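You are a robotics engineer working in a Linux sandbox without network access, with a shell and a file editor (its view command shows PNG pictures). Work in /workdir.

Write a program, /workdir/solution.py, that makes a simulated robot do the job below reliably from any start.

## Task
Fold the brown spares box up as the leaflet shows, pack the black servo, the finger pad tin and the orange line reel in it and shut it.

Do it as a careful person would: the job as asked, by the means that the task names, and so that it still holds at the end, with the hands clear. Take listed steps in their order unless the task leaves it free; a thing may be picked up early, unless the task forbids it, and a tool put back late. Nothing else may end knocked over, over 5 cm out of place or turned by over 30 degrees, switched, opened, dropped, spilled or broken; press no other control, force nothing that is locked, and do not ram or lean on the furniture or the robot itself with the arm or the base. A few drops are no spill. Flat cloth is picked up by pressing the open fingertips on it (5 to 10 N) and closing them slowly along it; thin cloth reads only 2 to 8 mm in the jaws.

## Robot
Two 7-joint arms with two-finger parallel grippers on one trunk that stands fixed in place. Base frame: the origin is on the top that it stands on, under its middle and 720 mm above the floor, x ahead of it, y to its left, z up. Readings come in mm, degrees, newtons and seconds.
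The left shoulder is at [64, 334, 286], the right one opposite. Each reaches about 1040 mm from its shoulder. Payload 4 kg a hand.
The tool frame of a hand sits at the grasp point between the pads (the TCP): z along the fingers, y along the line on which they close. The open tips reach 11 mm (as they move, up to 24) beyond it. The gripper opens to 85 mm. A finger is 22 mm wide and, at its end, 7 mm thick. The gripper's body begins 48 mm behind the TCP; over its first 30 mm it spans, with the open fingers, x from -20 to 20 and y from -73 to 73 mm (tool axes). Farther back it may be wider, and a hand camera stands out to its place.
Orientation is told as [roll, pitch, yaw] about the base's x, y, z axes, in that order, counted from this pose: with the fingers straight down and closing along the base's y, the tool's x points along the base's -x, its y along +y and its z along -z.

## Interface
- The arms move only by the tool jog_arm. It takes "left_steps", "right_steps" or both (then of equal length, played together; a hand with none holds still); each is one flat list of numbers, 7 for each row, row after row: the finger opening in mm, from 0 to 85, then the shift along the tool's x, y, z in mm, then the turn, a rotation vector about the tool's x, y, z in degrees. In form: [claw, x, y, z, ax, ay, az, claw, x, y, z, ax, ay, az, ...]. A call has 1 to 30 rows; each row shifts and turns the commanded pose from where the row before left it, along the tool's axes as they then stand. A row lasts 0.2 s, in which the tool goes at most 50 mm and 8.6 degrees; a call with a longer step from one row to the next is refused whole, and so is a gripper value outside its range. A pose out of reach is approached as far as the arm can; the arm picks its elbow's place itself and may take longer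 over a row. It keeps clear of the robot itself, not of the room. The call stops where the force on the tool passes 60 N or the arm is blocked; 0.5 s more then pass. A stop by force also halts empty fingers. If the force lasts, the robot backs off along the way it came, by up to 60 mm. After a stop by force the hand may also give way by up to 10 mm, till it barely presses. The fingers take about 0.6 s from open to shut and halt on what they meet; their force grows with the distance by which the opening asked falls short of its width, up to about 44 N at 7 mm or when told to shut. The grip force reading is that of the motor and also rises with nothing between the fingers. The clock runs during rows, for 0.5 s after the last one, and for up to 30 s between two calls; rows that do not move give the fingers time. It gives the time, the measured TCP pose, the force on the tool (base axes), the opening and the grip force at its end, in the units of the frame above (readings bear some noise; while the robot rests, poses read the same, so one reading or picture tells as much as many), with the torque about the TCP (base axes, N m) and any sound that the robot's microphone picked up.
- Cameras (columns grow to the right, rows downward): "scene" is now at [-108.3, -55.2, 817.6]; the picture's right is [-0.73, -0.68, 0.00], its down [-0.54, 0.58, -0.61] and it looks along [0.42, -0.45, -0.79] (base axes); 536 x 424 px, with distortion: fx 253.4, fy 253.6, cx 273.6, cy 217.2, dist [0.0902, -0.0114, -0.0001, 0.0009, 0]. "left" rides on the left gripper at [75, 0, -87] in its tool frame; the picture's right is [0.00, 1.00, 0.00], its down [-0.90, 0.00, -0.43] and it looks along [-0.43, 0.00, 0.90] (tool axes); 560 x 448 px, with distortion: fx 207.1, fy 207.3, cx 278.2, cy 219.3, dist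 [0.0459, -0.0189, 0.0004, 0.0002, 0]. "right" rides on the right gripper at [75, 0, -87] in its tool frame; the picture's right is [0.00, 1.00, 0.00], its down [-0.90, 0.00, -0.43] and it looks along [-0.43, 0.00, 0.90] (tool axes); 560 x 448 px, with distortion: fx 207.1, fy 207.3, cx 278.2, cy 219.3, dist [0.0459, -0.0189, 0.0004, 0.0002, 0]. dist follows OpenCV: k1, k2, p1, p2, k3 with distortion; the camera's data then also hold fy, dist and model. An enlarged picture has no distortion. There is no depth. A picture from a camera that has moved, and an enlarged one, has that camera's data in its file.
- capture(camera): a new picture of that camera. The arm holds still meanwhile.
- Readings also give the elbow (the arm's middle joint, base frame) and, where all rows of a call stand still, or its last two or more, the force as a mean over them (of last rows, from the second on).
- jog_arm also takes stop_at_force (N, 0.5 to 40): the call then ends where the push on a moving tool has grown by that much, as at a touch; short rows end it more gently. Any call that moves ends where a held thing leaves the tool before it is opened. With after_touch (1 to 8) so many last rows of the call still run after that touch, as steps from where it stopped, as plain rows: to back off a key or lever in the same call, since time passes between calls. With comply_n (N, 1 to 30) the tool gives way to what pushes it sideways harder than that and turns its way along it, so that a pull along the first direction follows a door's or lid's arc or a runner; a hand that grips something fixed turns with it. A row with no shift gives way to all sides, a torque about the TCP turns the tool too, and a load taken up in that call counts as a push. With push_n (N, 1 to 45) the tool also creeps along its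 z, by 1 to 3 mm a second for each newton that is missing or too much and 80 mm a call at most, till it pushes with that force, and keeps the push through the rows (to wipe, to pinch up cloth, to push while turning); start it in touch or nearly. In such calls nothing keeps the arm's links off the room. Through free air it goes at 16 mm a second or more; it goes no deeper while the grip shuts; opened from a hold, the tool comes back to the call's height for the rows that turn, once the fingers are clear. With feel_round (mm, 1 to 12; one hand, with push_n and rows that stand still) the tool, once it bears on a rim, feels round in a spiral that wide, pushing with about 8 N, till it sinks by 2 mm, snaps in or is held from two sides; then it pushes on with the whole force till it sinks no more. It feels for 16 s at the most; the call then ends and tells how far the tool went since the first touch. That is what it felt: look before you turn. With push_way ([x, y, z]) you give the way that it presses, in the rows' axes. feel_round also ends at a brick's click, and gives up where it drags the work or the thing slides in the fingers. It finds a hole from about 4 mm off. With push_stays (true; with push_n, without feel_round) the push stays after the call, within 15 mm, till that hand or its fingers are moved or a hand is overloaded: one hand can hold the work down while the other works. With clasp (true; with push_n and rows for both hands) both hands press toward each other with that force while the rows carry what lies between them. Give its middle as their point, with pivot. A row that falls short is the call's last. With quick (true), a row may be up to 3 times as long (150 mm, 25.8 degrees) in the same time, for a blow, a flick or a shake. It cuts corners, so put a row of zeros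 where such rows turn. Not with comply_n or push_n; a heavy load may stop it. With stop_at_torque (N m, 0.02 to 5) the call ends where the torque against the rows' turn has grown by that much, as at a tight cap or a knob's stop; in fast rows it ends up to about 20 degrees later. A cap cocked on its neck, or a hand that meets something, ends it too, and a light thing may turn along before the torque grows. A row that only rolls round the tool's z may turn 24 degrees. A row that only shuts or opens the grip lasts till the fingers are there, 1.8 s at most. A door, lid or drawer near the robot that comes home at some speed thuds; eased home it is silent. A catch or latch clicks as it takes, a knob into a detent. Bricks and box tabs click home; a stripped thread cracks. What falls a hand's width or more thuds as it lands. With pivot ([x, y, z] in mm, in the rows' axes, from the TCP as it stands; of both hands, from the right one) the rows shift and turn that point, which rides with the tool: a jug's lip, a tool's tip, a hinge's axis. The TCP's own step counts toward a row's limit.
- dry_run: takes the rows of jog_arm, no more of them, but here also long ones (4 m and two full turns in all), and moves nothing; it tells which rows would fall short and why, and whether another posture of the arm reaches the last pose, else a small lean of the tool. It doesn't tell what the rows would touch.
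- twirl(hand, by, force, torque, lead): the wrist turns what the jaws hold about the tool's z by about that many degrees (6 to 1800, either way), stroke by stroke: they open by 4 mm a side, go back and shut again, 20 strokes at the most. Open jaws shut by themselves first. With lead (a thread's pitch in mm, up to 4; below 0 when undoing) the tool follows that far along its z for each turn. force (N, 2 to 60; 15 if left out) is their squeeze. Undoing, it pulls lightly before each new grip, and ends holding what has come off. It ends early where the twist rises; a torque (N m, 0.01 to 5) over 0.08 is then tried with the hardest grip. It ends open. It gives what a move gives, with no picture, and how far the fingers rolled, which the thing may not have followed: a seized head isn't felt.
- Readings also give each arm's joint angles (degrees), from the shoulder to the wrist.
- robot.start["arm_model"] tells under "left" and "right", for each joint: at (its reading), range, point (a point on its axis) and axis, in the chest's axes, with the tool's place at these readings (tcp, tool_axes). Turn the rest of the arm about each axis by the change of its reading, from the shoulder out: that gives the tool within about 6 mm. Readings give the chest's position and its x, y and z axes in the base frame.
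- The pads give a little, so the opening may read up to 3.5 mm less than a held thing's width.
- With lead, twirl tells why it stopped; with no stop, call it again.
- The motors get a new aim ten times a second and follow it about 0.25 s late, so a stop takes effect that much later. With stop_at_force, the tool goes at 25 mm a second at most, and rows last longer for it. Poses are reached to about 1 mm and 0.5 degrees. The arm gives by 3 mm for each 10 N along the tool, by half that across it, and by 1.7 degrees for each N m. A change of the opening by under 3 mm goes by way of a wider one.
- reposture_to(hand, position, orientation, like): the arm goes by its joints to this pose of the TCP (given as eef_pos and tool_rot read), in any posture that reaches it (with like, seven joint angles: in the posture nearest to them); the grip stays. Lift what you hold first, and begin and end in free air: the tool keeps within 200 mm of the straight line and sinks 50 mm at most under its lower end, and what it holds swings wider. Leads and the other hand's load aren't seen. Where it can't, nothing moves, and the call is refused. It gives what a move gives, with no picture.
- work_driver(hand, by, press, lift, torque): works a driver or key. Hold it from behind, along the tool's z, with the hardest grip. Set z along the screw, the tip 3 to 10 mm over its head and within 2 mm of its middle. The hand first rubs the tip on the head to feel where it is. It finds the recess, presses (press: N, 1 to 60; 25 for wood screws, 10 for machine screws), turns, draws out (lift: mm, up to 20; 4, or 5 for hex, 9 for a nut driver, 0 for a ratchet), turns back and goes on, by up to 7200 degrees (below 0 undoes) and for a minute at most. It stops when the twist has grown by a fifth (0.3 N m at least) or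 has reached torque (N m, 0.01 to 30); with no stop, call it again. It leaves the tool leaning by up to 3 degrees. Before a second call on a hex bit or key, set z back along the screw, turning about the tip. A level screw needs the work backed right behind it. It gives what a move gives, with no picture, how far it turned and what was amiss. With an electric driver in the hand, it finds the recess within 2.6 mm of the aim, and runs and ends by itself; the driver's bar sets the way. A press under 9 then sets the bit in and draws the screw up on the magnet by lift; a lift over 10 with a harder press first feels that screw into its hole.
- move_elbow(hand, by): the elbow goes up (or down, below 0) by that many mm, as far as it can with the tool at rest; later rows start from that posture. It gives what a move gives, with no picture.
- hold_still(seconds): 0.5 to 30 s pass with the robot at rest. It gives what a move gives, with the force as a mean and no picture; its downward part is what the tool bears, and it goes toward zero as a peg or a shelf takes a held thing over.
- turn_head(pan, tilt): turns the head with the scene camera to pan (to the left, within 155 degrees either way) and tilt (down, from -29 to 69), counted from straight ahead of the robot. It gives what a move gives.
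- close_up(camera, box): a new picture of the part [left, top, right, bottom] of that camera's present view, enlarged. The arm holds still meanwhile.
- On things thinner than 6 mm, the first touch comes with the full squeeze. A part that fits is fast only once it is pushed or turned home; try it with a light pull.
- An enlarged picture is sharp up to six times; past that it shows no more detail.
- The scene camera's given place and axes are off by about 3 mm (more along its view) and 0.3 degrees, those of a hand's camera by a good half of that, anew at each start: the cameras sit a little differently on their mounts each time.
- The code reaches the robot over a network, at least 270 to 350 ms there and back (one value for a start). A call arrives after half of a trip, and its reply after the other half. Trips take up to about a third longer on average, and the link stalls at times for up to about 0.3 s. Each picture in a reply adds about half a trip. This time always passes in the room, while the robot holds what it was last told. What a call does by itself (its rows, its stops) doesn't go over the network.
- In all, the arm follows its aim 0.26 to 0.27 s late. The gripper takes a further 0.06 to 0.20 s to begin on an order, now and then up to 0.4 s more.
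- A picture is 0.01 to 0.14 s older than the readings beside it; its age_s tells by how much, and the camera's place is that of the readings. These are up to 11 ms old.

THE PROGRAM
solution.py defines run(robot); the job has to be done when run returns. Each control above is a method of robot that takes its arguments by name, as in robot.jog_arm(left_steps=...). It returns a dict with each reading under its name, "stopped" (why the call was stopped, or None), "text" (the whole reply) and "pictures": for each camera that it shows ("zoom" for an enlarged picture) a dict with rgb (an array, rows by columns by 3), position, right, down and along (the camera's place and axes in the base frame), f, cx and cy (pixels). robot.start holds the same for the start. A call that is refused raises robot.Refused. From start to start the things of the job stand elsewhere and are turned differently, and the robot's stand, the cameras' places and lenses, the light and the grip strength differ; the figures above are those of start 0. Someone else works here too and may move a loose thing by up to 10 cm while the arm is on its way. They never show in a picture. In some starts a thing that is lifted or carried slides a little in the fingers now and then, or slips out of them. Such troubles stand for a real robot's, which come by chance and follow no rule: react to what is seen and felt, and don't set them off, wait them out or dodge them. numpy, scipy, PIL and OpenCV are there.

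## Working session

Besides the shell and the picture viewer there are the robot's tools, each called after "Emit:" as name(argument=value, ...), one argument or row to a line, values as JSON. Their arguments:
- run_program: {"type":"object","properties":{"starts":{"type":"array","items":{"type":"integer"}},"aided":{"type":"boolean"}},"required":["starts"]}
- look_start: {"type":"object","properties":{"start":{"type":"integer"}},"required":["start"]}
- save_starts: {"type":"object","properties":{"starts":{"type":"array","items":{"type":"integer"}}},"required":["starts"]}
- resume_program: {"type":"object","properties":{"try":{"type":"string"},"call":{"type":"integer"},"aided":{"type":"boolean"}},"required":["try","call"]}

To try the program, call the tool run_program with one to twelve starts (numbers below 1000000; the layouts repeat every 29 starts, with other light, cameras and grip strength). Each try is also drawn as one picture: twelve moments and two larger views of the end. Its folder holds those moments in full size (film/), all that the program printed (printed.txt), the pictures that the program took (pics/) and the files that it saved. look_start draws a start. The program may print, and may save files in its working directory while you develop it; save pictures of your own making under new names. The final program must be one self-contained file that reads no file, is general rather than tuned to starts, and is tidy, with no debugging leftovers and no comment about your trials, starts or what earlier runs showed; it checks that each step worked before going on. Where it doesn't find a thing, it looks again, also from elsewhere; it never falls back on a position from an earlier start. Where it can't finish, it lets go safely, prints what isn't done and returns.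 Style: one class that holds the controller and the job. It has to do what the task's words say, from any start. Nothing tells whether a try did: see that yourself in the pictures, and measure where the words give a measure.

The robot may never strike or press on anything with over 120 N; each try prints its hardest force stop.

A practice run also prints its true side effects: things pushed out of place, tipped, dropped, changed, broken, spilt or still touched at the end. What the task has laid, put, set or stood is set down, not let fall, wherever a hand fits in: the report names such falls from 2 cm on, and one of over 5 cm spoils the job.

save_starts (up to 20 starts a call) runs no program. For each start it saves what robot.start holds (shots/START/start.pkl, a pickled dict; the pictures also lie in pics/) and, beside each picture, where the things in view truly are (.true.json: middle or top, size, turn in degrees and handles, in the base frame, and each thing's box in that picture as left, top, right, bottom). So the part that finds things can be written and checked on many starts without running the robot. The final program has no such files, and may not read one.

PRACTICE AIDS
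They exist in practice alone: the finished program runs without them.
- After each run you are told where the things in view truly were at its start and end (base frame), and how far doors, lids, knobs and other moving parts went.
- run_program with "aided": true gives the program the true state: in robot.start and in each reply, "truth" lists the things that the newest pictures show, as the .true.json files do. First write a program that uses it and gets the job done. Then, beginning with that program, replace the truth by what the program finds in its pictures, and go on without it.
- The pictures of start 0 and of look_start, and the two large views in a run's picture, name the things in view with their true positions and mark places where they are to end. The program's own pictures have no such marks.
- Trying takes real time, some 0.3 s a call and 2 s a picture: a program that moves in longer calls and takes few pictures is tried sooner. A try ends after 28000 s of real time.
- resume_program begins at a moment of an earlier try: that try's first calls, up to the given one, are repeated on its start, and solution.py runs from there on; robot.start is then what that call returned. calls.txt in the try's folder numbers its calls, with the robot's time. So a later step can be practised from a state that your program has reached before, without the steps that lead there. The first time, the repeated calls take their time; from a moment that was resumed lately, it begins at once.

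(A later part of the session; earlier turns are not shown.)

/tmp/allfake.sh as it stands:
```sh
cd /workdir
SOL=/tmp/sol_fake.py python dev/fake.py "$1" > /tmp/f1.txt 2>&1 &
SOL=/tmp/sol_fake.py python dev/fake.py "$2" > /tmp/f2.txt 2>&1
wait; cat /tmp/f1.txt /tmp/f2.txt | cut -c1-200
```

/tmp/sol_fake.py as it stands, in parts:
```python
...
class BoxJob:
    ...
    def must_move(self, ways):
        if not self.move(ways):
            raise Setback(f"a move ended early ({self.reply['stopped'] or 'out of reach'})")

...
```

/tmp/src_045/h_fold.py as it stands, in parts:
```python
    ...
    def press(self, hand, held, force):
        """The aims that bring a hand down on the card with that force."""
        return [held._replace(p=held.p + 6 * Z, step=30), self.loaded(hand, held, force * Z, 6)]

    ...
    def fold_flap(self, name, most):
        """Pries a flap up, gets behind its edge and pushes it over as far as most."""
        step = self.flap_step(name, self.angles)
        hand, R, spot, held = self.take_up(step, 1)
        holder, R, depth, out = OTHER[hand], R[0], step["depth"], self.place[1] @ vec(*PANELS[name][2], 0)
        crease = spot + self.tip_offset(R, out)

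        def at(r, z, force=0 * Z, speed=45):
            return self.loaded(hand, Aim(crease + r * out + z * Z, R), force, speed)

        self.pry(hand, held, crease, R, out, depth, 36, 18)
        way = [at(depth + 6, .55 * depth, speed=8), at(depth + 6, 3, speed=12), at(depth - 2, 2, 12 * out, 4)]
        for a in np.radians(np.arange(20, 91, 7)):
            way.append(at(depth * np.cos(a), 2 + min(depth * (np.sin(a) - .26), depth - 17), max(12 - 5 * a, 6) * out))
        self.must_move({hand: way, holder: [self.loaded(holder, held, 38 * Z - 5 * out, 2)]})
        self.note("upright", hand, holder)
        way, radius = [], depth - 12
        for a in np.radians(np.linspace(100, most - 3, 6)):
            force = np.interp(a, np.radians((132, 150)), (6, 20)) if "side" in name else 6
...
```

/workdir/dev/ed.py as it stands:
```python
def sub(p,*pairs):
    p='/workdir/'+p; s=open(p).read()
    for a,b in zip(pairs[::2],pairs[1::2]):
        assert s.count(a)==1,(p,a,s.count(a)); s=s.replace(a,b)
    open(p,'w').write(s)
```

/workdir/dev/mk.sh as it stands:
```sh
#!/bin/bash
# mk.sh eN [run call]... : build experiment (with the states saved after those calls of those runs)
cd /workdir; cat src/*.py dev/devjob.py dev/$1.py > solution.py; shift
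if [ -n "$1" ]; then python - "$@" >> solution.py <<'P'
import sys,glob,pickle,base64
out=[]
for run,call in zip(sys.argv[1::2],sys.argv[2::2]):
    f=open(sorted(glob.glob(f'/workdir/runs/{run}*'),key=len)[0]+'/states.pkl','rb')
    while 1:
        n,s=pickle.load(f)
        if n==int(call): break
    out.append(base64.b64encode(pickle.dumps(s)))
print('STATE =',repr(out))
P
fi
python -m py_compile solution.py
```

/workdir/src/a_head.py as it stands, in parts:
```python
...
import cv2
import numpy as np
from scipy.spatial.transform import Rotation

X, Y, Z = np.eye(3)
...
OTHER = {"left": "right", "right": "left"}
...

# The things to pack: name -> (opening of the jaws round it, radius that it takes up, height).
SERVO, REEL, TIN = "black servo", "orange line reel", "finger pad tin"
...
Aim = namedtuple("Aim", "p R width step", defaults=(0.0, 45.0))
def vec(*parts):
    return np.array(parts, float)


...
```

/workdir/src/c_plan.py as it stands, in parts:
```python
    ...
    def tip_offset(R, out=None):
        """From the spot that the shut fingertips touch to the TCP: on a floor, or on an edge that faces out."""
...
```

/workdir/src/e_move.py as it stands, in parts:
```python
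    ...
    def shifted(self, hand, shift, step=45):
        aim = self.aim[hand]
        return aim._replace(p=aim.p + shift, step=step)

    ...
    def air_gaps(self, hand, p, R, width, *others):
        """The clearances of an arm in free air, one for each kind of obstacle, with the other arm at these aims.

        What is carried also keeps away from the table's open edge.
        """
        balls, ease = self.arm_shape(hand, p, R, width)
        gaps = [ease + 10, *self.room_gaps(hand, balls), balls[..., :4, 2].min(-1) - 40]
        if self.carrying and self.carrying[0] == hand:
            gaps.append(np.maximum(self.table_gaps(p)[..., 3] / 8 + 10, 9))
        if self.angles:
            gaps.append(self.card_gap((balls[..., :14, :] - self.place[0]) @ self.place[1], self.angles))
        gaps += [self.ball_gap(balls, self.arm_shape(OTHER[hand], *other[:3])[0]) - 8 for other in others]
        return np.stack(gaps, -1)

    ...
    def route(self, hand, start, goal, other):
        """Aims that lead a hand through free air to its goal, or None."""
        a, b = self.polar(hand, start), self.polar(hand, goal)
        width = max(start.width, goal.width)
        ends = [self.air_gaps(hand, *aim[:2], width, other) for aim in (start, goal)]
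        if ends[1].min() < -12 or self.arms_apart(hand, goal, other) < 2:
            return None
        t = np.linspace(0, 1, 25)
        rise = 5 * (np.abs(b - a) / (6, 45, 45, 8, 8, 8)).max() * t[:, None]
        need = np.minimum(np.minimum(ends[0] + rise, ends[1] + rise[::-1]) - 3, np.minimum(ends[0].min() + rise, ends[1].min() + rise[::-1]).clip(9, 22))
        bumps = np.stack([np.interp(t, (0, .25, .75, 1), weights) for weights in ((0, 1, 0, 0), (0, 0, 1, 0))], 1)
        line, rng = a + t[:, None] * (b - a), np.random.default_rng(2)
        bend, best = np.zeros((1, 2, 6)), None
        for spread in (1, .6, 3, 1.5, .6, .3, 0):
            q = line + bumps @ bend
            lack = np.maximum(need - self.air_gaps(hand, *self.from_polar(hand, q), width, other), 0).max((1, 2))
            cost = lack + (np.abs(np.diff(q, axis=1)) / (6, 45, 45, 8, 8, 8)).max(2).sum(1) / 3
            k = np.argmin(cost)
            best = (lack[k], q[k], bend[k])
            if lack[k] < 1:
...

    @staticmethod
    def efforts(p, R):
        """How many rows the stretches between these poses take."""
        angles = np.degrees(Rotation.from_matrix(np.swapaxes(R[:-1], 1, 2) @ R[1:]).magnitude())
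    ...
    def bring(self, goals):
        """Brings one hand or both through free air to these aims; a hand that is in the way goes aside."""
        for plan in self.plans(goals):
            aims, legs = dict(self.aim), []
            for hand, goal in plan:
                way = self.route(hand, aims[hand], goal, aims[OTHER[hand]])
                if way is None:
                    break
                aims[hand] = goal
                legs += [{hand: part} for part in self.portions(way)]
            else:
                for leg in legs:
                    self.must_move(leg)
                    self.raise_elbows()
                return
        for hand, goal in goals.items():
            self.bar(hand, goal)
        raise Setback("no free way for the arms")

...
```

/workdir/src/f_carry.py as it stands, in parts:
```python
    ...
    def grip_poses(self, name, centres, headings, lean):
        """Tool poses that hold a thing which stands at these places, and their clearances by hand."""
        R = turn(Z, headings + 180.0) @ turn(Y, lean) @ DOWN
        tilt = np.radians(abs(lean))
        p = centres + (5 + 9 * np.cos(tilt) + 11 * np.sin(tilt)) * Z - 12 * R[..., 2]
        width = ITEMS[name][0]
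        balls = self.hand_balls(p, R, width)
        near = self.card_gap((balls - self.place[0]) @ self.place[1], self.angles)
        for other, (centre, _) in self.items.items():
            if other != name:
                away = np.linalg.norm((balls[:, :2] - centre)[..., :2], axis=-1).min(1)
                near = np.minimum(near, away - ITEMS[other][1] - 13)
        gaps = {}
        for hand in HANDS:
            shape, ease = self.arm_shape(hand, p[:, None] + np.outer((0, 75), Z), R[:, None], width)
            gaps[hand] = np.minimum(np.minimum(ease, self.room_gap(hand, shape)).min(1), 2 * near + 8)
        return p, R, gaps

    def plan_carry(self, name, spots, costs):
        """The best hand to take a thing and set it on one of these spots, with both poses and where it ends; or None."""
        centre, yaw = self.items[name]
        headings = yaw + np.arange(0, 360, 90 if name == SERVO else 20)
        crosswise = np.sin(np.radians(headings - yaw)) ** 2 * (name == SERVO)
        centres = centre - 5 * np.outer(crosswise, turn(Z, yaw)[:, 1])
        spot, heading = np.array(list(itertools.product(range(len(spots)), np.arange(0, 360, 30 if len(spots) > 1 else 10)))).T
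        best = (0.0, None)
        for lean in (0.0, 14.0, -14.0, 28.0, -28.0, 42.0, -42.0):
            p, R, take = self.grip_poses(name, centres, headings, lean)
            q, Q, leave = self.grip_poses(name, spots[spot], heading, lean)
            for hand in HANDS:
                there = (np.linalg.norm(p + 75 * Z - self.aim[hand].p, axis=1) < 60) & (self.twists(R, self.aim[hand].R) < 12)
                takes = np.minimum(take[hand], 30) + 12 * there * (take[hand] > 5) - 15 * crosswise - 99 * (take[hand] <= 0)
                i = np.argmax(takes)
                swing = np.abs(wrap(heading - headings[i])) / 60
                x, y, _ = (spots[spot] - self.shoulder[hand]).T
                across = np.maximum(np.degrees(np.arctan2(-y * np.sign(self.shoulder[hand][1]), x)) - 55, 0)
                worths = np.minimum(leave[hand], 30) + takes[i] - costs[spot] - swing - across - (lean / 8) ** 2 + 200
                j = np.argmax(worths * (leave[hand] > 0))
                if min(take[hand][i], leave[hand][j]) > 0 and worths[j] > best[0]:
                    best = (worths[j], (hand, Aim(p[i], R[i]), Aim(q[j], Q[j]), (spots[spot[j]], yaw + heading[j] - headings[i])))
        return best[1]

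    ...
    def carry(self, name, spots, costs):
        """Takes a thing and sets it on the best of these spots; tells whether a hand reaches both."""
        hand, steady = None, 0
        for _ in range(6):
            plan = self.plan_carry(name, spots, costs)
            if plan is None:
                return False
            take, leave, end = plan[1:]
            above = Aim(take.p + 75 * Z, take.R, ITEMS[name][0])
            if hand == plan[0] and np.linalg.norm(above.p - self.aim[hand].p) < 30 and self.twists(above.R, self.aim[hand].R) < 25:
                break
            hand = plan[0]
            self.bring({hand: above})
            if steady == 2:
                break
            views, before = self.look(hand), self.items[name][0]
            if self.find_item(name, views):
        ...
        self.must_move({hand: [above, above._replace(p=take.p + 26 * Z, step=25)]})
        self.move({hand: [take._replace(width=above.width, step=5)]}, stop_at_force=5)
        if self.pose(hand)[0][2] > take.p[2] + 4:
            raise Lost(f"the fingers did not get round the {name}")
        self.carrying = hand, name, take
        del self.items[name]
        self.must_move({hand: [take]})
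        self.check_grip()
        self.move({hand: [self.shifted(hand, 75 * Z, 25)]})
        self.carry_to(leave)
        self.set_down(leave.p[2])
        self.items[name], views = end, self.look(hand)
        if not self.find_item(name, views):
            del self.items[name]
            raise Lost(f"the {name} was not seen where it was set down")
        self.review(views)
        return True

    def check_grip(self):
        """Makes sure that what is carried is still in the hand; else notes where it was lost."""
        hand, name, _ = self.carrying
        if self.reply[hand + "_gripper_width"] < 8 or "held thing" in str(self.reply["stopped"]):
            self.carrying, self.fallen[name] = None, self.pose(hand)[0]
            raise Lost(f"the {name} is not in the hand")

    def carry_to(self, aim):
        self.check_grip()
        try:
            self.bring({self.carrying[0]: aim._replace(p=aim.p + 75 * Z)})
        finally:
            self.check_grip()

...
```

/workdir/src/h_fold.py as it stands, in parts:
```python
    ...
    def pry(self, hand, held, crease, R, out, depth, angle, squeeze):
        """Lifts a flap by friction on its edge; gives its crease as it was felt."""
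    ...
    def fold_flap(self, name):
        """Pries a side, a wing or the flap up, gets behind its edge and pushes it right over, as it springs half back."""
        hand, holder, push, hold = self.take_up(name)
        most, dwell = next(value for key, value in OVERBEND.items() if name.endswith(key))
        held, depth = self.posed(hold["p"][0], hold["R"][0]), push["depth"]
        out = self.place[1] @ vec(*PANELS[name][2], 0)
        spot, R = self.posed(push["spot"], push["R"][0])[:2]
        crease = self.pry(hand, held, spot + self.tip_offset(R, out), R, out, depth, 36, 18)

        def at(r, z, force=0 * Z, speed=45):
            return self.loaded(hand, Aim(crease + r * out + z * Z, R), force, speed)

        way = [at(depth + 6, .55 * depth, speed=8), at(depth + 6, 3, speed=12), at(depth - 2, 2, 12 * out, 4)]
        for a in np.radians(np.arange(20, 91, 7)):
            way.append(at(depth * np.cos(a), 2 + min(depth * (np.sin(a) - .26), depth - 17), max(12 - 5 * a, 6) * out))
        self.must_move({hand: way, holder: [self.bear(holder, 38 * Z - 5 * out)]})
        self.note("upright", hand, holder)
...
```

```bash
cd /workdir; cat > /tmp/p2.py <<'EOF'
import sys; sys.path.insert(0,'dev')
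from ed import sub
sub('src/a_head.py',
'''# The things to pack:''','''# How far a thing is lifted to carry it over the free table, and over the walls of the box.
LOW_LIFT, HIGH_LIFT = 28.0, 75.0

# The things to pack:''')
sub('src/e_move.py',
'''        need = np.minimum(np.minimum(ends[0] + rise, ends[1] + rise[::-1]) - 3, np.minimum(ends[0].min() + rise, ends[1].min() + rise[::-1]).clip(9, 22))
''','''        need = np.minimum(np.minimum(ends[0] + rise, ends[1] + rise[::-1]) - 3,
                          np.minimum(ends[0].min() + rise, ends[1].min() + rise[::-1]).clip(9, 22))
''',
'''                way = self.route(hand, aims[hand], goal, aims[OTHER[hand]])
                if way is None:
                    break
                aims[hand] = goal
''','''                way = (self.low_route if self.carries(hand) else self.route)(hand, aims[hand], goal, aims[OTHER[hand]])
                if way is None:
                    break
                aims[hand] = way[-1]
''',
'''        if self.carrying and self.carrying[0] == hand:
''','''        if self.carries(hand):
''',
'''    @staticmethod
    def efforts(p, R):
''','''    def low_route(self, hand, start, goal, other):
        """The same for a hand that carries a thing: slower, and as low as the room allows, so that a fall would do no harm."""
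        level = self.carrying[2].p[2]
        start = start._replace(p=vec(*start.p[:2], max(start.p[2], level + HIGH_LIFT)))
        way = self.route(hand, start, goal, other)
        if way is None:
            return None
        p, R = (np.array([aim[k] for aim in [start] + way]) for k in (0, 1))
        crowded = np.any([np.linalg.norm((p - centre)[:, :2], axis=1) < 75 for centre, _ in self.items.values()], 0)
        drops = np.outer(np.maximum(p[:, 2] - level - LOW_LIFT - 14 * crowded, 0), np.linspace(0, 1, 6))
        gaps = np.delete(self.air_gaps(hand, p[:, None] - drops[..., None] * Z, R[:, None], 0.0, other), 5, -1)
        free = np.cumprod((gaps >= np.minimum(gaps[:, :1], 36) - 1).all(-1), 1)
        heights = maximum_filter1d(p[:, 2] - (drops * free).max(1), 3)
        return [Aim(vec(*point[:2], z), axes, 0.0, 30) for point, z, axes in zip(p, heights, R)]

    @staticmethod
    def efforts(p, R):
''')
sub('src/a_head.py','''import numpy as np
''','''import numpy as np
from scipy.ndimage import maximum_filter1d
''')
sub('src/f_carry.py',
'''np.outer((0, 75), Z)''','''np.outer((0, HIGH_LIFT), Z)''',
'''(p + 75 * Z - self.aim[hand].p''','''(p + HIGH_LIFT * Z - self.aim[hand].p''',
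'''Aim(take.p + 75 * Z,''','''Aim(take.p + HIGH_LIFT * Z,''',
'''self.shifted(hand, 75 * Z, 25)''','''self.shifted(hand, LOW_LIFT * Z, 14)''',
'''aim.p + 75 * Z''','''aim.p + HIGH_LIFT * Z''',
'''    def check_grip(self):
''','''    def carries(self, hand):
        return bool(self.carrying) and self.carrying[0] == hand

    def check_grip(self):
''')
EOF
python /tmp/p2.py; cat dev/e21.py; sed -n 1,200p dev/devjob.py
```

```text
MOST_FAILS = 1


def run(robot):
    j = Dev(robot)
    try:
        j.run()
    except Exception:
        print(traceback.format_exc())
    print('END', j.reply['time'], 'cpu', round(time.process_time() - j.cpu), j.done[-1:], j.ang())
    builtins.print('end', j.reply['time'], j.done[-1:], 'setbacks', getattr(j, 'fails', 0))


import builtins, time, pickle, traceback, os
np.set_printoptions(precision=1, suppress=True, linewidth=220)
_log = open('log.txt', 'w')
def print(*a): builtins.print(*a, file=_log, flush=True)
SHORT = lambda n: ''.join(w[0] for w in n.split()).upper() if ' ' in n else n
OVERRIDE = False; MOST_FAILS = 4


class Dev(BoxJob):
    def __init__(self, robot):
        self.T = {}; self.ncall = 0; self.npic = 0
        if 'STATE' in globals():
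            import base64
            sts = [pickle.loads(base64.b64decode(s)) for s in STATE]
            self.which = which = int(np.argmin([sum(np.linalg.norm(s['aim'][h][0] - robot.start[h + '_eef_pos']) for h in HANDS) for s in sts]))
            self.__dict__.update(sts[which]); self.which = which; self.fails = 0; self.__dict__.setdefault('rolled', False); self.__dict__.setdefault('bumped', False); self.__dict__.setdefault('packed', set()); self.__dict__.setdefault('fallen', {}); self.__dict__.setdefault('barred', []); self.plan = None; self.robot = robot; self.reply = robot.start
            self.aim = {h: Aim(*x) for h, x in self.aim.items()}; self.steps, self.scores, self.shaped = {}, {}, (None, None); self.carrying = self.carrying and (*self.carrying[:2], Aim(*self.carrying[2]))
            self.npic = 0
        else:
            BoxJob.__init__(self, robot)
        self.fake = 'Fake' in str(type(robot)); self.cpu = time.process_time()
        self.upd(robot.start)

    def state(self):
        return {k: ({h: tuple(x) for h, x in v.items()} if k == 'aim' else (*v[:2], tuple(v[2])) if k == 'carrying' and v else v) for k, v in self.__dict__.items() if k not in ('robot', 'reply', 'steps', 'scores', 'shaped', 'shots')}

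    def upd(self, r):
        new = {t['name'].replace('brown spares box', '').strip() or 'box': t for t in r.get('truth', []) or []}
        self.T.update(new)
        if 'box' in new:
            b = new['box']; o = vec(*b['centre'][:2], 0); yaw = b['yaw']; t = new.get('lid flap')
            if 'inside' in new: o = vec(*new['inside']['top'][:2], 0) + 2 * turn(Z, yaw)[:, 1] * -1
            if t and 'lid' in self.T and 'back wall' in self.T and abs(self.T['lid']['now']) < 3 and abs(self.T['back wall']['now']) < 3:
                d = vec(*t['pivot']) - o; yaw += wrap(np.degrees(np.arctan2(d[1], d[0])) - 90 - yaw)
            self.tp = o, turn(Z, yaw)

    def call(self, name, **a):
        before = self.reply
        if not self.fake:
            with open('states.pkl', 'ab') as f: pickle.dump((self.ncall, self.state()), f)
        r = BoxJob.call(self, name, **a)
        keep = lambda d: {k: v for k, v in d.items() if k not in ('pictures', 'truth', 'arm_model')}
        if name in ('jog_arm', 'move_elbow') and not self.fake:
            with open('calls.pkl', 'ab') as f: pickle.dump((name, a, keep(before), keep(r)), f)
        self.upd(r); self.ncall += 1
        if self.fake and 'left_steps' in a and hasattr(self, 'inside'): self.clicks = 2
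        if name == 'capture':
            p = r['pictures'][a['camera']]
            self.shots = getattr(self, 'shots', [])[-7:] + [({**p, 'rgb': cv2.imencode('.png', p['rgb'])[1]}, keep(self.reply))]
        if r.get('stopped'): print(self.ncall, 'STOP', name, r['stopped'][:110])
        for k in r:
            if 'leant' in k or 'touch' in k or 'short by' in str(r[k]) and k != 'text': print(self.ncall, 'KEY', k, r[k])
        if name == 'move_elbow': print('  elbow', a['hand'], round(a['by']), before[a['hand'] + '_joint angles'][2], r[a['hand'] + '_joint angles'][2])
        return r

    def log_look(self, kind, n, state, *args):
        with open('looks.pkl', 'ab') as f: pickle.dump((self.ncall, kind, self.shots[-n:], state, args, dict(self.T), getattr(self, 'tp', None)), f)

    def truths(self):
        t = self.T['leaflet']; self.leaflet = (vec(*t['centre'][:2], 0), turn(Z, t['yaw']))
        self.place = self.tp
        for n in ITEMS:
            if n in self.T: self.items[n] = (vec(*self.T[n]['centre'][:2], self.T[n]['foot_top_z'][0]), self.T[n]['yaw'])

    def survey(self):
        if self.fake:
            self.find_table([self.view(p) for p in self.robot.start['pictures'].values()]); self.truths()
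            self.limber_up(); return
        BoxJob.survey(self)
        print(self.ncall, self.reply['time'], 'survey', self.as_slide(self.place), self.leaflet[0], {SHORT(n): v[0][:2] for n, v in self.items.items()})
        if 'leaflet' in self.T: print('   leaflet error', self.leaflet[0][:2] - self.T['leaflet']['centre'][:2], round(wrap(heading_of(self.leaflet[1]) - self.T['leaflet']['yaw']), 1))

    def look(self, *cameras):
        return [] if self.fake else BoxJob.look(self, *cameras)

    def find_box(self, cameras, earlier=()):
        if self.fake:
            self.guesses = self.guesses[:1]; self.angles = dict(self.guesses[0]); self.reply['time'] += .6 * len(cameras); return []
        was, n, state = self.as_slide(self.place), self.ncall, pickle.loads(pickle.dumps(self.state()))
        try:
            views = BoxJob.find_box(self, cameras, earlier)
        finally:
            self.log_look('box', len(cameras) + (self.ncall - n > len(cameras)), state, cameras)
        s = f"{self.ncall} {self.reply['time']:.0f}   box {self.as_slide(self.place)} moved {self.travel(was, self.as_slide(self.place)):.1f}" + ' WIDE' * (self.ncall - n > len(cameras))
        if hasattr(self, 'tp'):
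            e = (self.place[0] - self.tp[0]) @ self.tp[1]; a = wrap(heading_of(self.place[1]) - heading_of(self.tp[1]))
            off = {k: (round(v), round(self.T[k]['now'])) for k, v in self.angles.items() if k in self.T and abs(v - self.T[k]['now']) > 7}
            s += f" err {e[:2]} {a:.1f} " + ' '.join(f'{SHORT(k)}{v[0]}/{v[1]}' for k, v in off.items())
            if OVERRIDE and (np.linalg.norm(e) > 7 or abs(a) > 2.5): self.place = self.tp; s += ' OVERRIDDEN'
        else: s += ' ' + ' '.join(f'{SHORT(k)}{v:.0f}' for k, v in self.angles.items() if abs(v - state['angles'].get(k, 0)) > 3)
        print(s); return views

    def spot_item(self, name, views):
        return False if self.fake else BoxJob.spot_item(self, name, views)

    def find_item(self, name, views):
        if self.fake: return True
        state = pickle.loads(pickle.dumps(self.state())); ok = BoxJob.find_item(self, name, views); self.log_look('item', 1, state, name)
        s = f"{self.ncall} {self.reply['time']:.0f}   {name} " + (f"{self.items[name][0]} {self.items[name][1]:.0f}" if ok else 'NOT SEEN')
        if ok and name in self.T: s += f" err {self.items[name][0][:2] - self.T[name]['centre'][:2]} {wrap(2 * (self.items[name][1] - self.T[name]['yaw'])) / 2 * (name == SERVO):.0f} tilt {self.T[name]['tilt']}"
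        print(s); return ok

    def bring(self, goals):
        try: BoxJob.bring(self, goals)
        except Setback as e:
            if 'free way' in str(e):
                with open('brings.pkl', 'ab') as f: pickle.dump((self.state(), {h: tuple(g) for h, g in goals.items()}), f)
            raise

    def feel_edge(self, *a):
        return (np.zeros(3), 0) if self.fake else BoxJob.feel_edge(self, *a)

    def check_grip(self):
        if not self.fake: BoxJob.check_grip(self)

    def raise_elbows(self):
        if not self.fake: BoxJob.raise_elbows(self)

    def plan_work(self, now, done, effort):
        if self.fake and not done and os.path.exists('plan.pkl') and not getattr(self, 'fails', 0): plan = pickle.load(open('plan.pkl', 'rb'))
        else: plan = BoxJob.plan_work(self, now, done, effort)
        if self.fake and not done: pickle.dump(plan, open('plan.pkl', 'wb'))
        if len(done) == len(self.done): print(self.ncall, 'PLAN', *[f"{p[-1].round().astype(int).tolist()}{','.join(map(SHORT, n))}" for p, n in plan or []], f'cpu {time.process_time() - self.cpu:.0f}')
        return plan

    def carry(self, name, spots, costs):
        print(self.ncall, f"{self.reply['time']:.0f} CARRY", name, self.items[name][0][:2], len(spots))
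        ok = BoxJob.carry(self, name, spots, costs)
        if self.fake or not ok: print('   ->', ok and self.items[name][0][:2])
        return ok

    def slide(self, hand, p, R):
        print(self.ncall, f"{self.reply['time']:.0f} SLIDE", hand, len(p), 'at', (p[0] - self.place[0]) @ self.place[1], 'z', R[0][:, 2] @ self.place[1])
        return BoxJob.slide(self, hand, p, R)

    def take_up(self, name, *a):
        self.inside = 1; r = BoxJob.take_up(self, name, *a); hand, _, push, hold = r
        lean = lambda R: np.degrees(np.arcsin(-R[:2, 2])).round().astype(int).tolist()
        hd = lambda R: round(heading_of(R))
        print(self.ncall, f"{self.reply['time']:.0f} STEP", SHORT(name), round(self.rate_step(self.step_for(name, self.done), self.place)[0]), hand, 'at', push['p'][0, :2].round(), hd(push['R'][0]), lean(push['R'][0]), 'hold', hold['p'][0, :2].round(), hd(hold['R'][0]), lean(hold['R'][0]))
        return r

    def ang(self):
        now = {k: round(v['now']) for k, v in self.T.items() if 'now' in v}; was = getattr(self, 'was', {})
        ch = {k: v for k, v in now.items() if abs(v - was.get(k, 0)) > (1 if 'lid' not in k else 0)}; self.was = {**was, **ch}
        return ' '.join(f"{SHORT(k)}{v}" for k, v in ch.items())

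    def note(self, tag, *hands):
        if self.place is None or self.fake and 'setback' not in tag: return print(self.ncall, tag) if 'setback' in tag else None
        o, B = self.place; to, tB = getattr(self, 'tp', self.place)
        s = f"{self.reply['time']:.0f}   . {tag}:"
        for h in hands[:getattr(self, 'nh', 2)]:
            p, R = self.pose(h); tip = p + self.reach(np.clip(self.reply[h + '_gripper_width'], 0, 85)) * R[:, 2]
            s += f" {h[0]} tip{(tip - o) @ B} e{np.round((p - self.aim[h].p) @ B).astype(int)} F{np.round(self.force(h) @ B).astype(int)}"
            if self.aim[h].width: s += f" w{self.reply[h + '_gripper_width']}/{self.reply[h + '_grip_force']}"
        tilt = self.T.get('box', {}).get('tilt')
        print(self.ncall, s, '|', self.ang(), *(['| box', np.round((to - o) @ B)[:2], round(np.degrees(np.arcsin((B.T @ tB)[1, 0])), 1), tilt or ''] if np.linalg.norm(to - o) > 4 or abs((B.T @ tB)[1, 0]) > .025 or tilt else []), self.reply.get('heard') or '')

    @staticmethod
    def reach(width):
        return np.sqrt(57.5 ** 2 - (width / 2 - 5.5) ** 2) - 33

    def attempt(self, action):
        def loud():
            try: action()
            except (Setback, self.robot.Refused):
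                print('   in', ' < '.join(f.name for f in traceback.extract_tb(__import__('sys').exc_info()[2])[:1:-1])); self.fails = getattr(self, 'fails', 0) + (.4 if isinstance(__import__('sys').exc_info()[1], Lost) else 1); raise
        if getattr(self, 'fails', 0) >= MOST_FAILS and action == self.work: return 'too many setbacks'
        return BoxJob.attempt(self, loud)
```

```bash
cd /workdir; mkdir -p /tmp/oldfake; for i in $(seq 0 28); do cp /tmp/fake$i/log.txt /tmp/oldfake/log$i.txt; done; bash dev/mk.sh e21; cp solution.py /tmp/sol_fake.py; rm -f /tmp/fake*/plan.pkl; time timeout 570 bash /tmp/allfake.sh "[25,20,0,1,2,3,4,5,6,7,8,9,10,11]" "[12,13,14,15,16,17,18,19,21,22,23,24,26,27,28]"
```

```text
== 25 end 630.2000000000007 ['lid'] setbacks 0
== 20 end 551.4000000000005 ['lid'] setbacks 0
== 0 end 517.5000000000005 ['lid'] setbacks 0
== 1 end 567.2000000000007 ['lid'] setbacks 0
== 2 end 573.8000000000008 ['lid'] setbacks 0
== 3 end 726.0000000000005 ['lid'] setbacks 0
== 4 end 560.9000000000008 ['lid'] setbacks 0
== 5 end 664.6000000000007 ['lid'] setbacks 0
== 6 end 581.0000000000009 ['lid'] setbacks 0
== 7 end 539.0000000000007 ['lid'] setbacks 0
== 8 end 597.6000000000007 ['lid'] setbacks 0
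== 9 end 656.700000000001 ['lid'] setbacks 0
== 10 end 546.3000000000005 ['lid'] setbacks 0
== 11 end 567.0000000000007 ['lid'] setbacks 0
== 12 end 514.8000000000006 ['lid'] setbacks 0
== 13 end 633.3000000000006 ['lid'] setbacks 0
== 14 end 548.4000000000005 ['lid'] setbacks 0
== 15 end 583.900000000001 ['lid'] setbacks 0
== 16 end 517.4 ['lid'] setbacks 0
== 17 end 600.600000000001 ['lid'] setbacks 0
== 18 end 540.3000000000006 ['lid'] setbacks 0
== 19 end 593.0000000000009 ['lid'] setbacks 0
== 21 end 662.2000000000004 ['lid'] setbacks 0
== 22 end 528.2000000000007 ['lid'] setbacks 0
== 23 end 531.0000000000002 ['lid'] setbacks 0
== 24 end 574.600000000001 ['lid'] setbacks 0
== 26 end 561.8000000000006 ['lid'] setbacks 0
== 27 end 575.000000000001 ['lid'] setbacks 0
== 28 end 553.8000000000006 ['lid'] setbacks 0
real	8m28.667s
user	15m9.633s
sys	0m10.942s
```

```bash
cd /workdir; for i in $(seq 0 28); do echo -n "$i: slides $(grep -c SLIDE /tmp/oldfake/log$i.txt)/$(grep -c SLIDE /tmp/fake$i/log.txt) min $(grep STEP /tmp/oldfake/log$i.txt | awk '{print $5}' | sort -n | head -1)/$(grep STEP /tmp/fake$i/log.txt | awk '{print $5}' | sort -n | head -1) "; grep -E "STEP (BW|lid)" /tmp/fake$i/log.txt | sed -E 's/^[0-9]+ [0-9]+ STEP //; s/at \[[^]]*\]//; s/hold \[[^]]*\]/|/' | tr '\n' ';'; echo; done; grep -E "PLAN|STEP" /tmp/fake25/log.txt | cut -c1-200
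```

```text
0: slides 3/3 min 13/13 BW 30 left  -91 [-9, 4] | -90 [-1, -2];lid 20 left  90 [0, 10] | -86 [-11, -34];
1: slides 2/2 min 13/10 BW 28 left  -91 [-9, 4] | 90 [11, -4];lid 16 left  64 [20, 10] | -94 [11, -34];
2: slides 3/3 min 10/10 BW 17 left  -89 [-9, -8] | 90 [11, -4];lid 31 left  93 [20, 18] | -94 [11, -34];
3: slides 5/5 min 12/12 BW 33 left  -89 [-9, -8] | -90 [-1, -2];lid 21 left  64 [20, 18] | -95 [23, -23];
4: slides 2/2 min 11/12 BW 30 left  -91 [-9, 4] | -90 [-1, -2];lid 21 left  90 [0, 10] | -86 [-11, -34];
5: slides 3/3 min 7/7 BW 32 left  -91 [-9, 4] | -90 [-1, -2];lid 24 left  93 [20, 18] | -95 [23, -23];
6: slides 2/3 min 10/11 BW 22 left  -91 [-9, 4] | -90 [-1, -2];lid 20 left  118 [10, 10] | -90 [0, -34];
7: slides 2/2 min 10/10 BW 28 left  -91 [-9, 4] | -90 [-1, -2];lid 21 left  118 [0, 10] | -90 [0, -34];
8: slides 2/2 min 8/9 BW 30 left  -91 [-9, 4] | 90 [11, -4];lid 9 left  88 [-20, 10] | -90 [0, -34];
9: slides 3/4 min 9/9 BW 33 left  -89 [-9, -8] | -90 [-1, -2];lid 22 left  93 [20, 18] | -95 [23, -23];
10: slides 2/2 min 12/12 BW 30 left  -91 [-9, 4] | -90 [-1, -2];lid 20 left  90 [0, 10] | -86 [-11, -34];
11: slides 2/3 min 9/8 BW 28 left  -91 [-9, 4] | -90 [-1, -2];lid 26 left  118 [10, 10] | -90 [0, -34];
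12: slides 2/3 min 11/10 BW 23 left  -91 [-9, 4] | -90 [-1, -2];lid 26 left  118 [10, 10] | -86 [-11, -34];
13: slides 2/3 min 11/13 BW 30 left  -91 [-9, 4] | -90 [-1, -2];lid 21 left  64 [20, 18] | -95 [23, -23];
14: slides 2/2 min 11/11 BW 30 left  -91 [-9, 4] | -90 [-1, -2];lid 18 left  90 [0, 10] | -86 [-11, -34];
15: slides 3/3 min 10/10 BW 30 left  -91 [-9, 4] | -90 [-1, -2];lid 20 left  90 [0, 10] | -86 [-11, -34];
16: slides 4/4 min 8/8 BW 19 left  89 [-9, 4] | 90 [11, -4];lid 19 left  93 [20, 18] | -95 [23, -23];
17: slides 3/3 min 10/10 BW 18 left  -89 [-9, -8] | -45 [-4, 11];lid 33 left  92 [10, 26] | -94 [11, -34];
18: slides 2/2 min 13/13 BW 18 left  -91 [-9, 4] | -90 [-1, -2];lid 21 left  118 [10, 10] | -90 [0, -34];
19: slides 3/3 min 9/9 BW 24 left  -91 [-9, 4] | -90 [-1, -2];lid 17 left  118 [0, 10] | -86 [-11, -34];
20: slides 2/2 min 9/9 BW 27 left  -89 [-9, -8] | 90 [11, -4];lid 11 left  116 [-20, 10] | -90 [0, -34];
21: slides 3/3 min 10/10 BW 33 left  -89 [-9, -8] | -90 [-1, -2];lid 24 left  93 [20, 18] | -95 [23, -23];
22: slides 2/3 min 12/14 BW 19 left  -91 [-9, 4] | -90 [10, -4];lid 19 left  62 [10, 10] | -90 [0, -34];
23: slides 3/3 min 9/11 BW 31 left  89 [-9, 4] | 90 [11, -4];lid 19 left  92 [10, 18] | -95 [23, -23];
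24: slides 2/3 min 10/10 BW 21 left  -91 [-9, 4] | -90 [-1, -2];lid 29 left  118 [10, 10] | -86 [-11, -34];
25: slides 6/6 min 5/5 BW 30 left  89 [-9, 4] | 89 [-13, 7];lid 21 right  89 [-10, 10] | -94 [11, -34];
26: slides 3/3 min 13/13 BW 30 left  -91 [-9, 4] | -90 [-1, -2];lid 20 left  90 [0, 10] | -86 [-11, -34];
27: slides 2/3 min 12/12 BW 30 left  -91 [-9, 4] | -90 [-1, -2];lid 20 left  118 [0, 10] | -86 [-11, -34];
28: slides 3/3 min 13/13 BW 30 left  -91 [-9, 4] | -90 [-1, -2];lid 18 left  90 [0, 10] | -86 [-11, -34];
1 PLAN [55, -89, -1]RS [267, 193, -24]LS,RBE [261, 187, -67]LBE [304, 202, -43]LFE [279, 152, -36]RFE,FW,RLW,LLW,LF,BW [71, 142, -105]lid cpu 142
26 56 STEP RS 25 left at [164.  30.] 0 [1, 0] hold [-83.  30.] -132 [-25, 0]
41 103 STEP LS 24 right at [-164.   25.] 180 [-1, -12] hold [55. 37.] -2 [16, 17]
47 124 STEP RBE 32 left at [146.  98.] 4 [11, 12] hold [-47. -32.] 90 [-4, 7]
64 176 STEP LBE 15 left at [-149.   93.] 176 [-2, 29] hold [ 47. -35.] -135 [5, -1]
79 220 STEP LFE 16 right at [-143.  -96.] 5 [-5, -7] hold [ 6. 78.] 44 [14, 20]
93 259 STEP RFE 6 right at [144. -98.] 176 [11, -6] hold [ 6. 78.] 44 [14, 20]
101 288 STEP FW 6 right at [  10. -222.] -90 [-12, -1] hold [15. 68.] -180 [-1, 7]
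124 349 STEP RLW 17 right at [152. 240.] 0 [1, -24] hold [-53. 271.] -180 [-1, 7]
131 370 STEP LLW 5 left at [-152.  273.] -180 [-1, 12] hold [ 41. 249.] 1 [21, -3]
141 401 STEP LF 31 left at [ 22. 394.] 90 [0, 1] hold [ 18. 159.] -135 [-11, -14]
185 511 STEP BW 30 left at [ 81. 293.] 89 [-9, 4] hold [ -5. -57.] 89 [-13, 7]
211 576 STEP lid 21 right at [ -4. 365.] 89 [-10, 10] hold [   5. -121.] -94 [11, -34]
```

```bash
cd /workdir; python - <<'EOF'
import sys; sys.path.insert(0,'dev')
from ed import sub
sub('src/h_fold.py',
'''        crease = self.pry(hand, held, spot + self.tip_offset(R, out), R, out, depth, 36, 18)
''','''        crease = spot + self.tip_offset(R, out)
        if self.angles.get(name, 0) < 18:
            crease = self.pry(hand, held, crease, R, out, depth, 36, 18)
        else:
            self.must_move({holder: self.press(holder, held, 38)})
''')
EOF
grep -vE "^[0-9]+ [0-9]+   \. (down|push|pried|upright|over)" runs/069_start54/log.txt | cut -c1-230 | sed -n 1,200p | tail -62
```

```text
72 191   box [105.5 141.  -42.7] moved 3.9 err [-0.6 -3.3] 0.3 
72 191 STEP LS 2 left at [-164.   -5.] 180 [-1, -12] hold [51. 11.] -1 [6, 26]
81 213   box [105.5 139.5 -42.7] moved 1.5 err [-0.3 -5.1] 0.3 
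81 213   . done left side: | LFE-38 LS86 LBE-38 | box [0. 5.] -0.3  
89 237   box [110.  142.  -42.1] moved 5.5 err [ 2.2 -0.2] 0.9 
89 237 STEP RBE 2 left at [149.  97.] 3 [12, 20] hold [-45.  37.] 90 [1, 4]
91 248   . swept: l tip[48.6 46.  10.6] e[2 0 1] F[ 0 -2  3] r tip[-40.8  34.6   2.6] e[ 0  4 15] F[ 3 -5 30] | RBE167 RS82 
92 253   . nudged: l tip[102.7  72.4  32. ] e[2 1 0] F[ 1 -1  0] r tip[-40.9  34.7   2.6] e[ 0  4 15] F[ 2 -5 31] | RBE96 RS89 
96 257   box [109.5 142.  -42.6] moved 1.6 err [ 1.  -0.5] -0.6 RBE86/96
96 257   . done right back ear: | RS85 
96 257 SLIDE right 9 at [91.5 45.  50.2] z [ 0.  0. -1.]
99 265   box [115.  140.5 -41.3] moved 6.8 err [8.  2.1] 1.2 RBE86/96
105 276   box [259.7 149.7 -64.2] moved 7.4 err [6.6 1.4] 0.8 RBE86/96
  elbow right 46 -26.8 -14.2
112 290   box [255.2 156.2 -64.5] moved 7.9 err [-1.6  0. ] 0.5 RBE86/96 LS93/85
112 290 STEP LFE 11 right at [-143.  -97.] -175 [-5, -7] hold [ 1. 70.] -45 [3, -1]
114 300   . swept: r tip[-52.1 -55.    8.8] e[0 1 2] F[ 2 -4  7] l tip[ 1.3 68.   2.1] e[ 5 -1  9] F[-1 -2 29] | LFE158 LS95 
115 KEY right hand out of reach, approached as far as the arm can row 18 (row 18: the arm would meet the other arm; short by 15.0 mm and 0.0 degrees)
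   in must_move < sweep_ear < fold
115 304   . setback: a move ended early (out of reach): | LFE89 LS86 
116 KEY right hand out of reach, approached as far as the arm can row 2 (row 2: the arm would meet the other arm; short by 22.0 mm and 0.0 degrees)
   in must_move < lift_off
116 305   . setback: a move ended early (out of reach): |  
120 308   box [246.7 156.2 -63.7] moved 8.8 err [-3.2 -8.1] 1.3 
120 PLAN [258, 163, -67]LBE [314, 210, -43]RFE,LFE [324, 201, -35]FW,RLW,LLW,LF,BW [78, 160, -92]lid cpu 141
120 308 SLIDE left 2 at [ 91.5 -45.   50.2] z [ 0.  0. -1.]
  elbow right 43 50.1 29.6
  elbow left 52 51.2 30.2
128 359   box [264.2 158.7 -59.6] moved 21.6 err [1.3 5.8] 0.4 RBE86/96 LS94/86
128 359 SLIDE left 3 at [ 91.5 -45.   50.2] z [ 0.  0. -1.]
131 363   box [262.2 157.2 -59.6] moved 2.5 err [1.6 3.3] 0.4 RBE86/96 LS94/86
137 374   box [257.5 167.5 -66.7] moved 4.3 err [0.2 4.5] 0.3 RBE86/96 LS96/86
  elbow left 64 52.2 25.5
  elbow right 44 -32.3 -18.0
145 393   box [251.5 163.5 -66.8] moved 7.2 err [ 1.4 -2.6] 0.2 RBE86/96
145 393 STEP LBE 14 left at [-149.   93.] 176 [-2, 29] hold [ 47. -35.] -135 [5, -1]
147 404   . swept: l tip[-54.8  45.4   6.8] e[ 0  7 -5] F[ 3  8 17] r tip[ 45.4 -36.2   2.5] e[-4  2 13] F[ 3 -5 34] | LS79 LBE159 
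148 409   . nudged: l tip[-106.3   71.9   24.4] e[-4 -1 -7] F[-1  0  0] r tip[ 45.3 -36.    2.5] e[-4  2 13] F[ 2 -4 34] | LS88 LBE90 
152 413   box [254.5 165.5 -67.2] moved 3.8 err [0.1 1. ] -0.2 RBE86/96
152 413   . done left back ear: | LS86 
152 413 SLIDE right 6 at [91.5 45.  50.2] z [ 0.  0. -1.]
156 425   box [255.  161.5 -66.6] moved 4.4 err [ 4.9 -0.1] 0.6 RBE86/96 LFE-37/89
162 436   box [316.1 204.  -42.2] moved 6.2 err [ 4.9 -0.3] 0.5 RBE86/96 LFE-37/89
   in take_up < take_up < sweep_ear < fold
162 436   . setback: the hands cannot both reach the right front ear: |  | box [-5.  0.] -0.5  
166 439   box [316.1 204.  -41.4] moved 2.2 err [ 6.  -0.3] 1.2 RS92/85 RBE86/96 LFE-36/89
166 PLAN [285, 200, -42]RFE,LFE [271, 187, -30]FW,RLW,LF [291, 168, -43]LLW,BW [81, 161, -85]lid cpu 203
166 439 SLIDE right 3 at [91.5 45.  50.2] z [ 0.  0. -1.]
169 473   box [316.6 204.  -41.9] moved 1.6 err [5.6 0. ] 0.7 RBE86/96 LFE-37/89
175 482   box [288.2 195.7 -41. ] moved 6.7 err [7. 1.] 1.3 RBE86/96 LFE-37/89
  elbow left 47 -38.4 -13.3
181 496   box [284.2 193.7 -43. ] moved 7.5 err [ 2.4 -3.2] -1.0 RS96/85 RBE86/96 LFE-37/89
181 496 STEP RFE 7 right at [144. -99.] -4 [11, -6] hold [ 1. 68.] -135 [2, -4]
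183 505   . swept: r tip[ 47.8 -58.6  10. ] e[ 0 -2  2] F[-1 -4  8] l tip[-3.8 72.   2.3] e[0 2 9] F[ 2  0 51] | RS92 RFE162 
184 511   . nudged: r tip[101.  -71.8  30. ] e[ 0  1 -1] F[3 0 1] l tip[-3.8 72.   2.3] e[0 2 9] F[ 2 -1 51] | RFE92 
188 514   box [282.2 197.7 -42.7] moved 4.5 err [ 1.3 -3.1] -0.7 RS94/85 RBE86/96 LFE-37/89
188 514   . done right front ear: | RS85 
   in take_up < take_up < sweep_ear < fold
188 514   . setback: the hands cannot both reach the left front ear: |  
  elbow right 52 61.3 38.3
Not finished, as too many setbacks. Not folded: left front ear, front wall, right lid wing, left lid wing, lid flap, back wall, lid. Not packed: black servo, finger pad tin, orange line reel.
END 531.6 cpu 206 ['right front ear'] 
```

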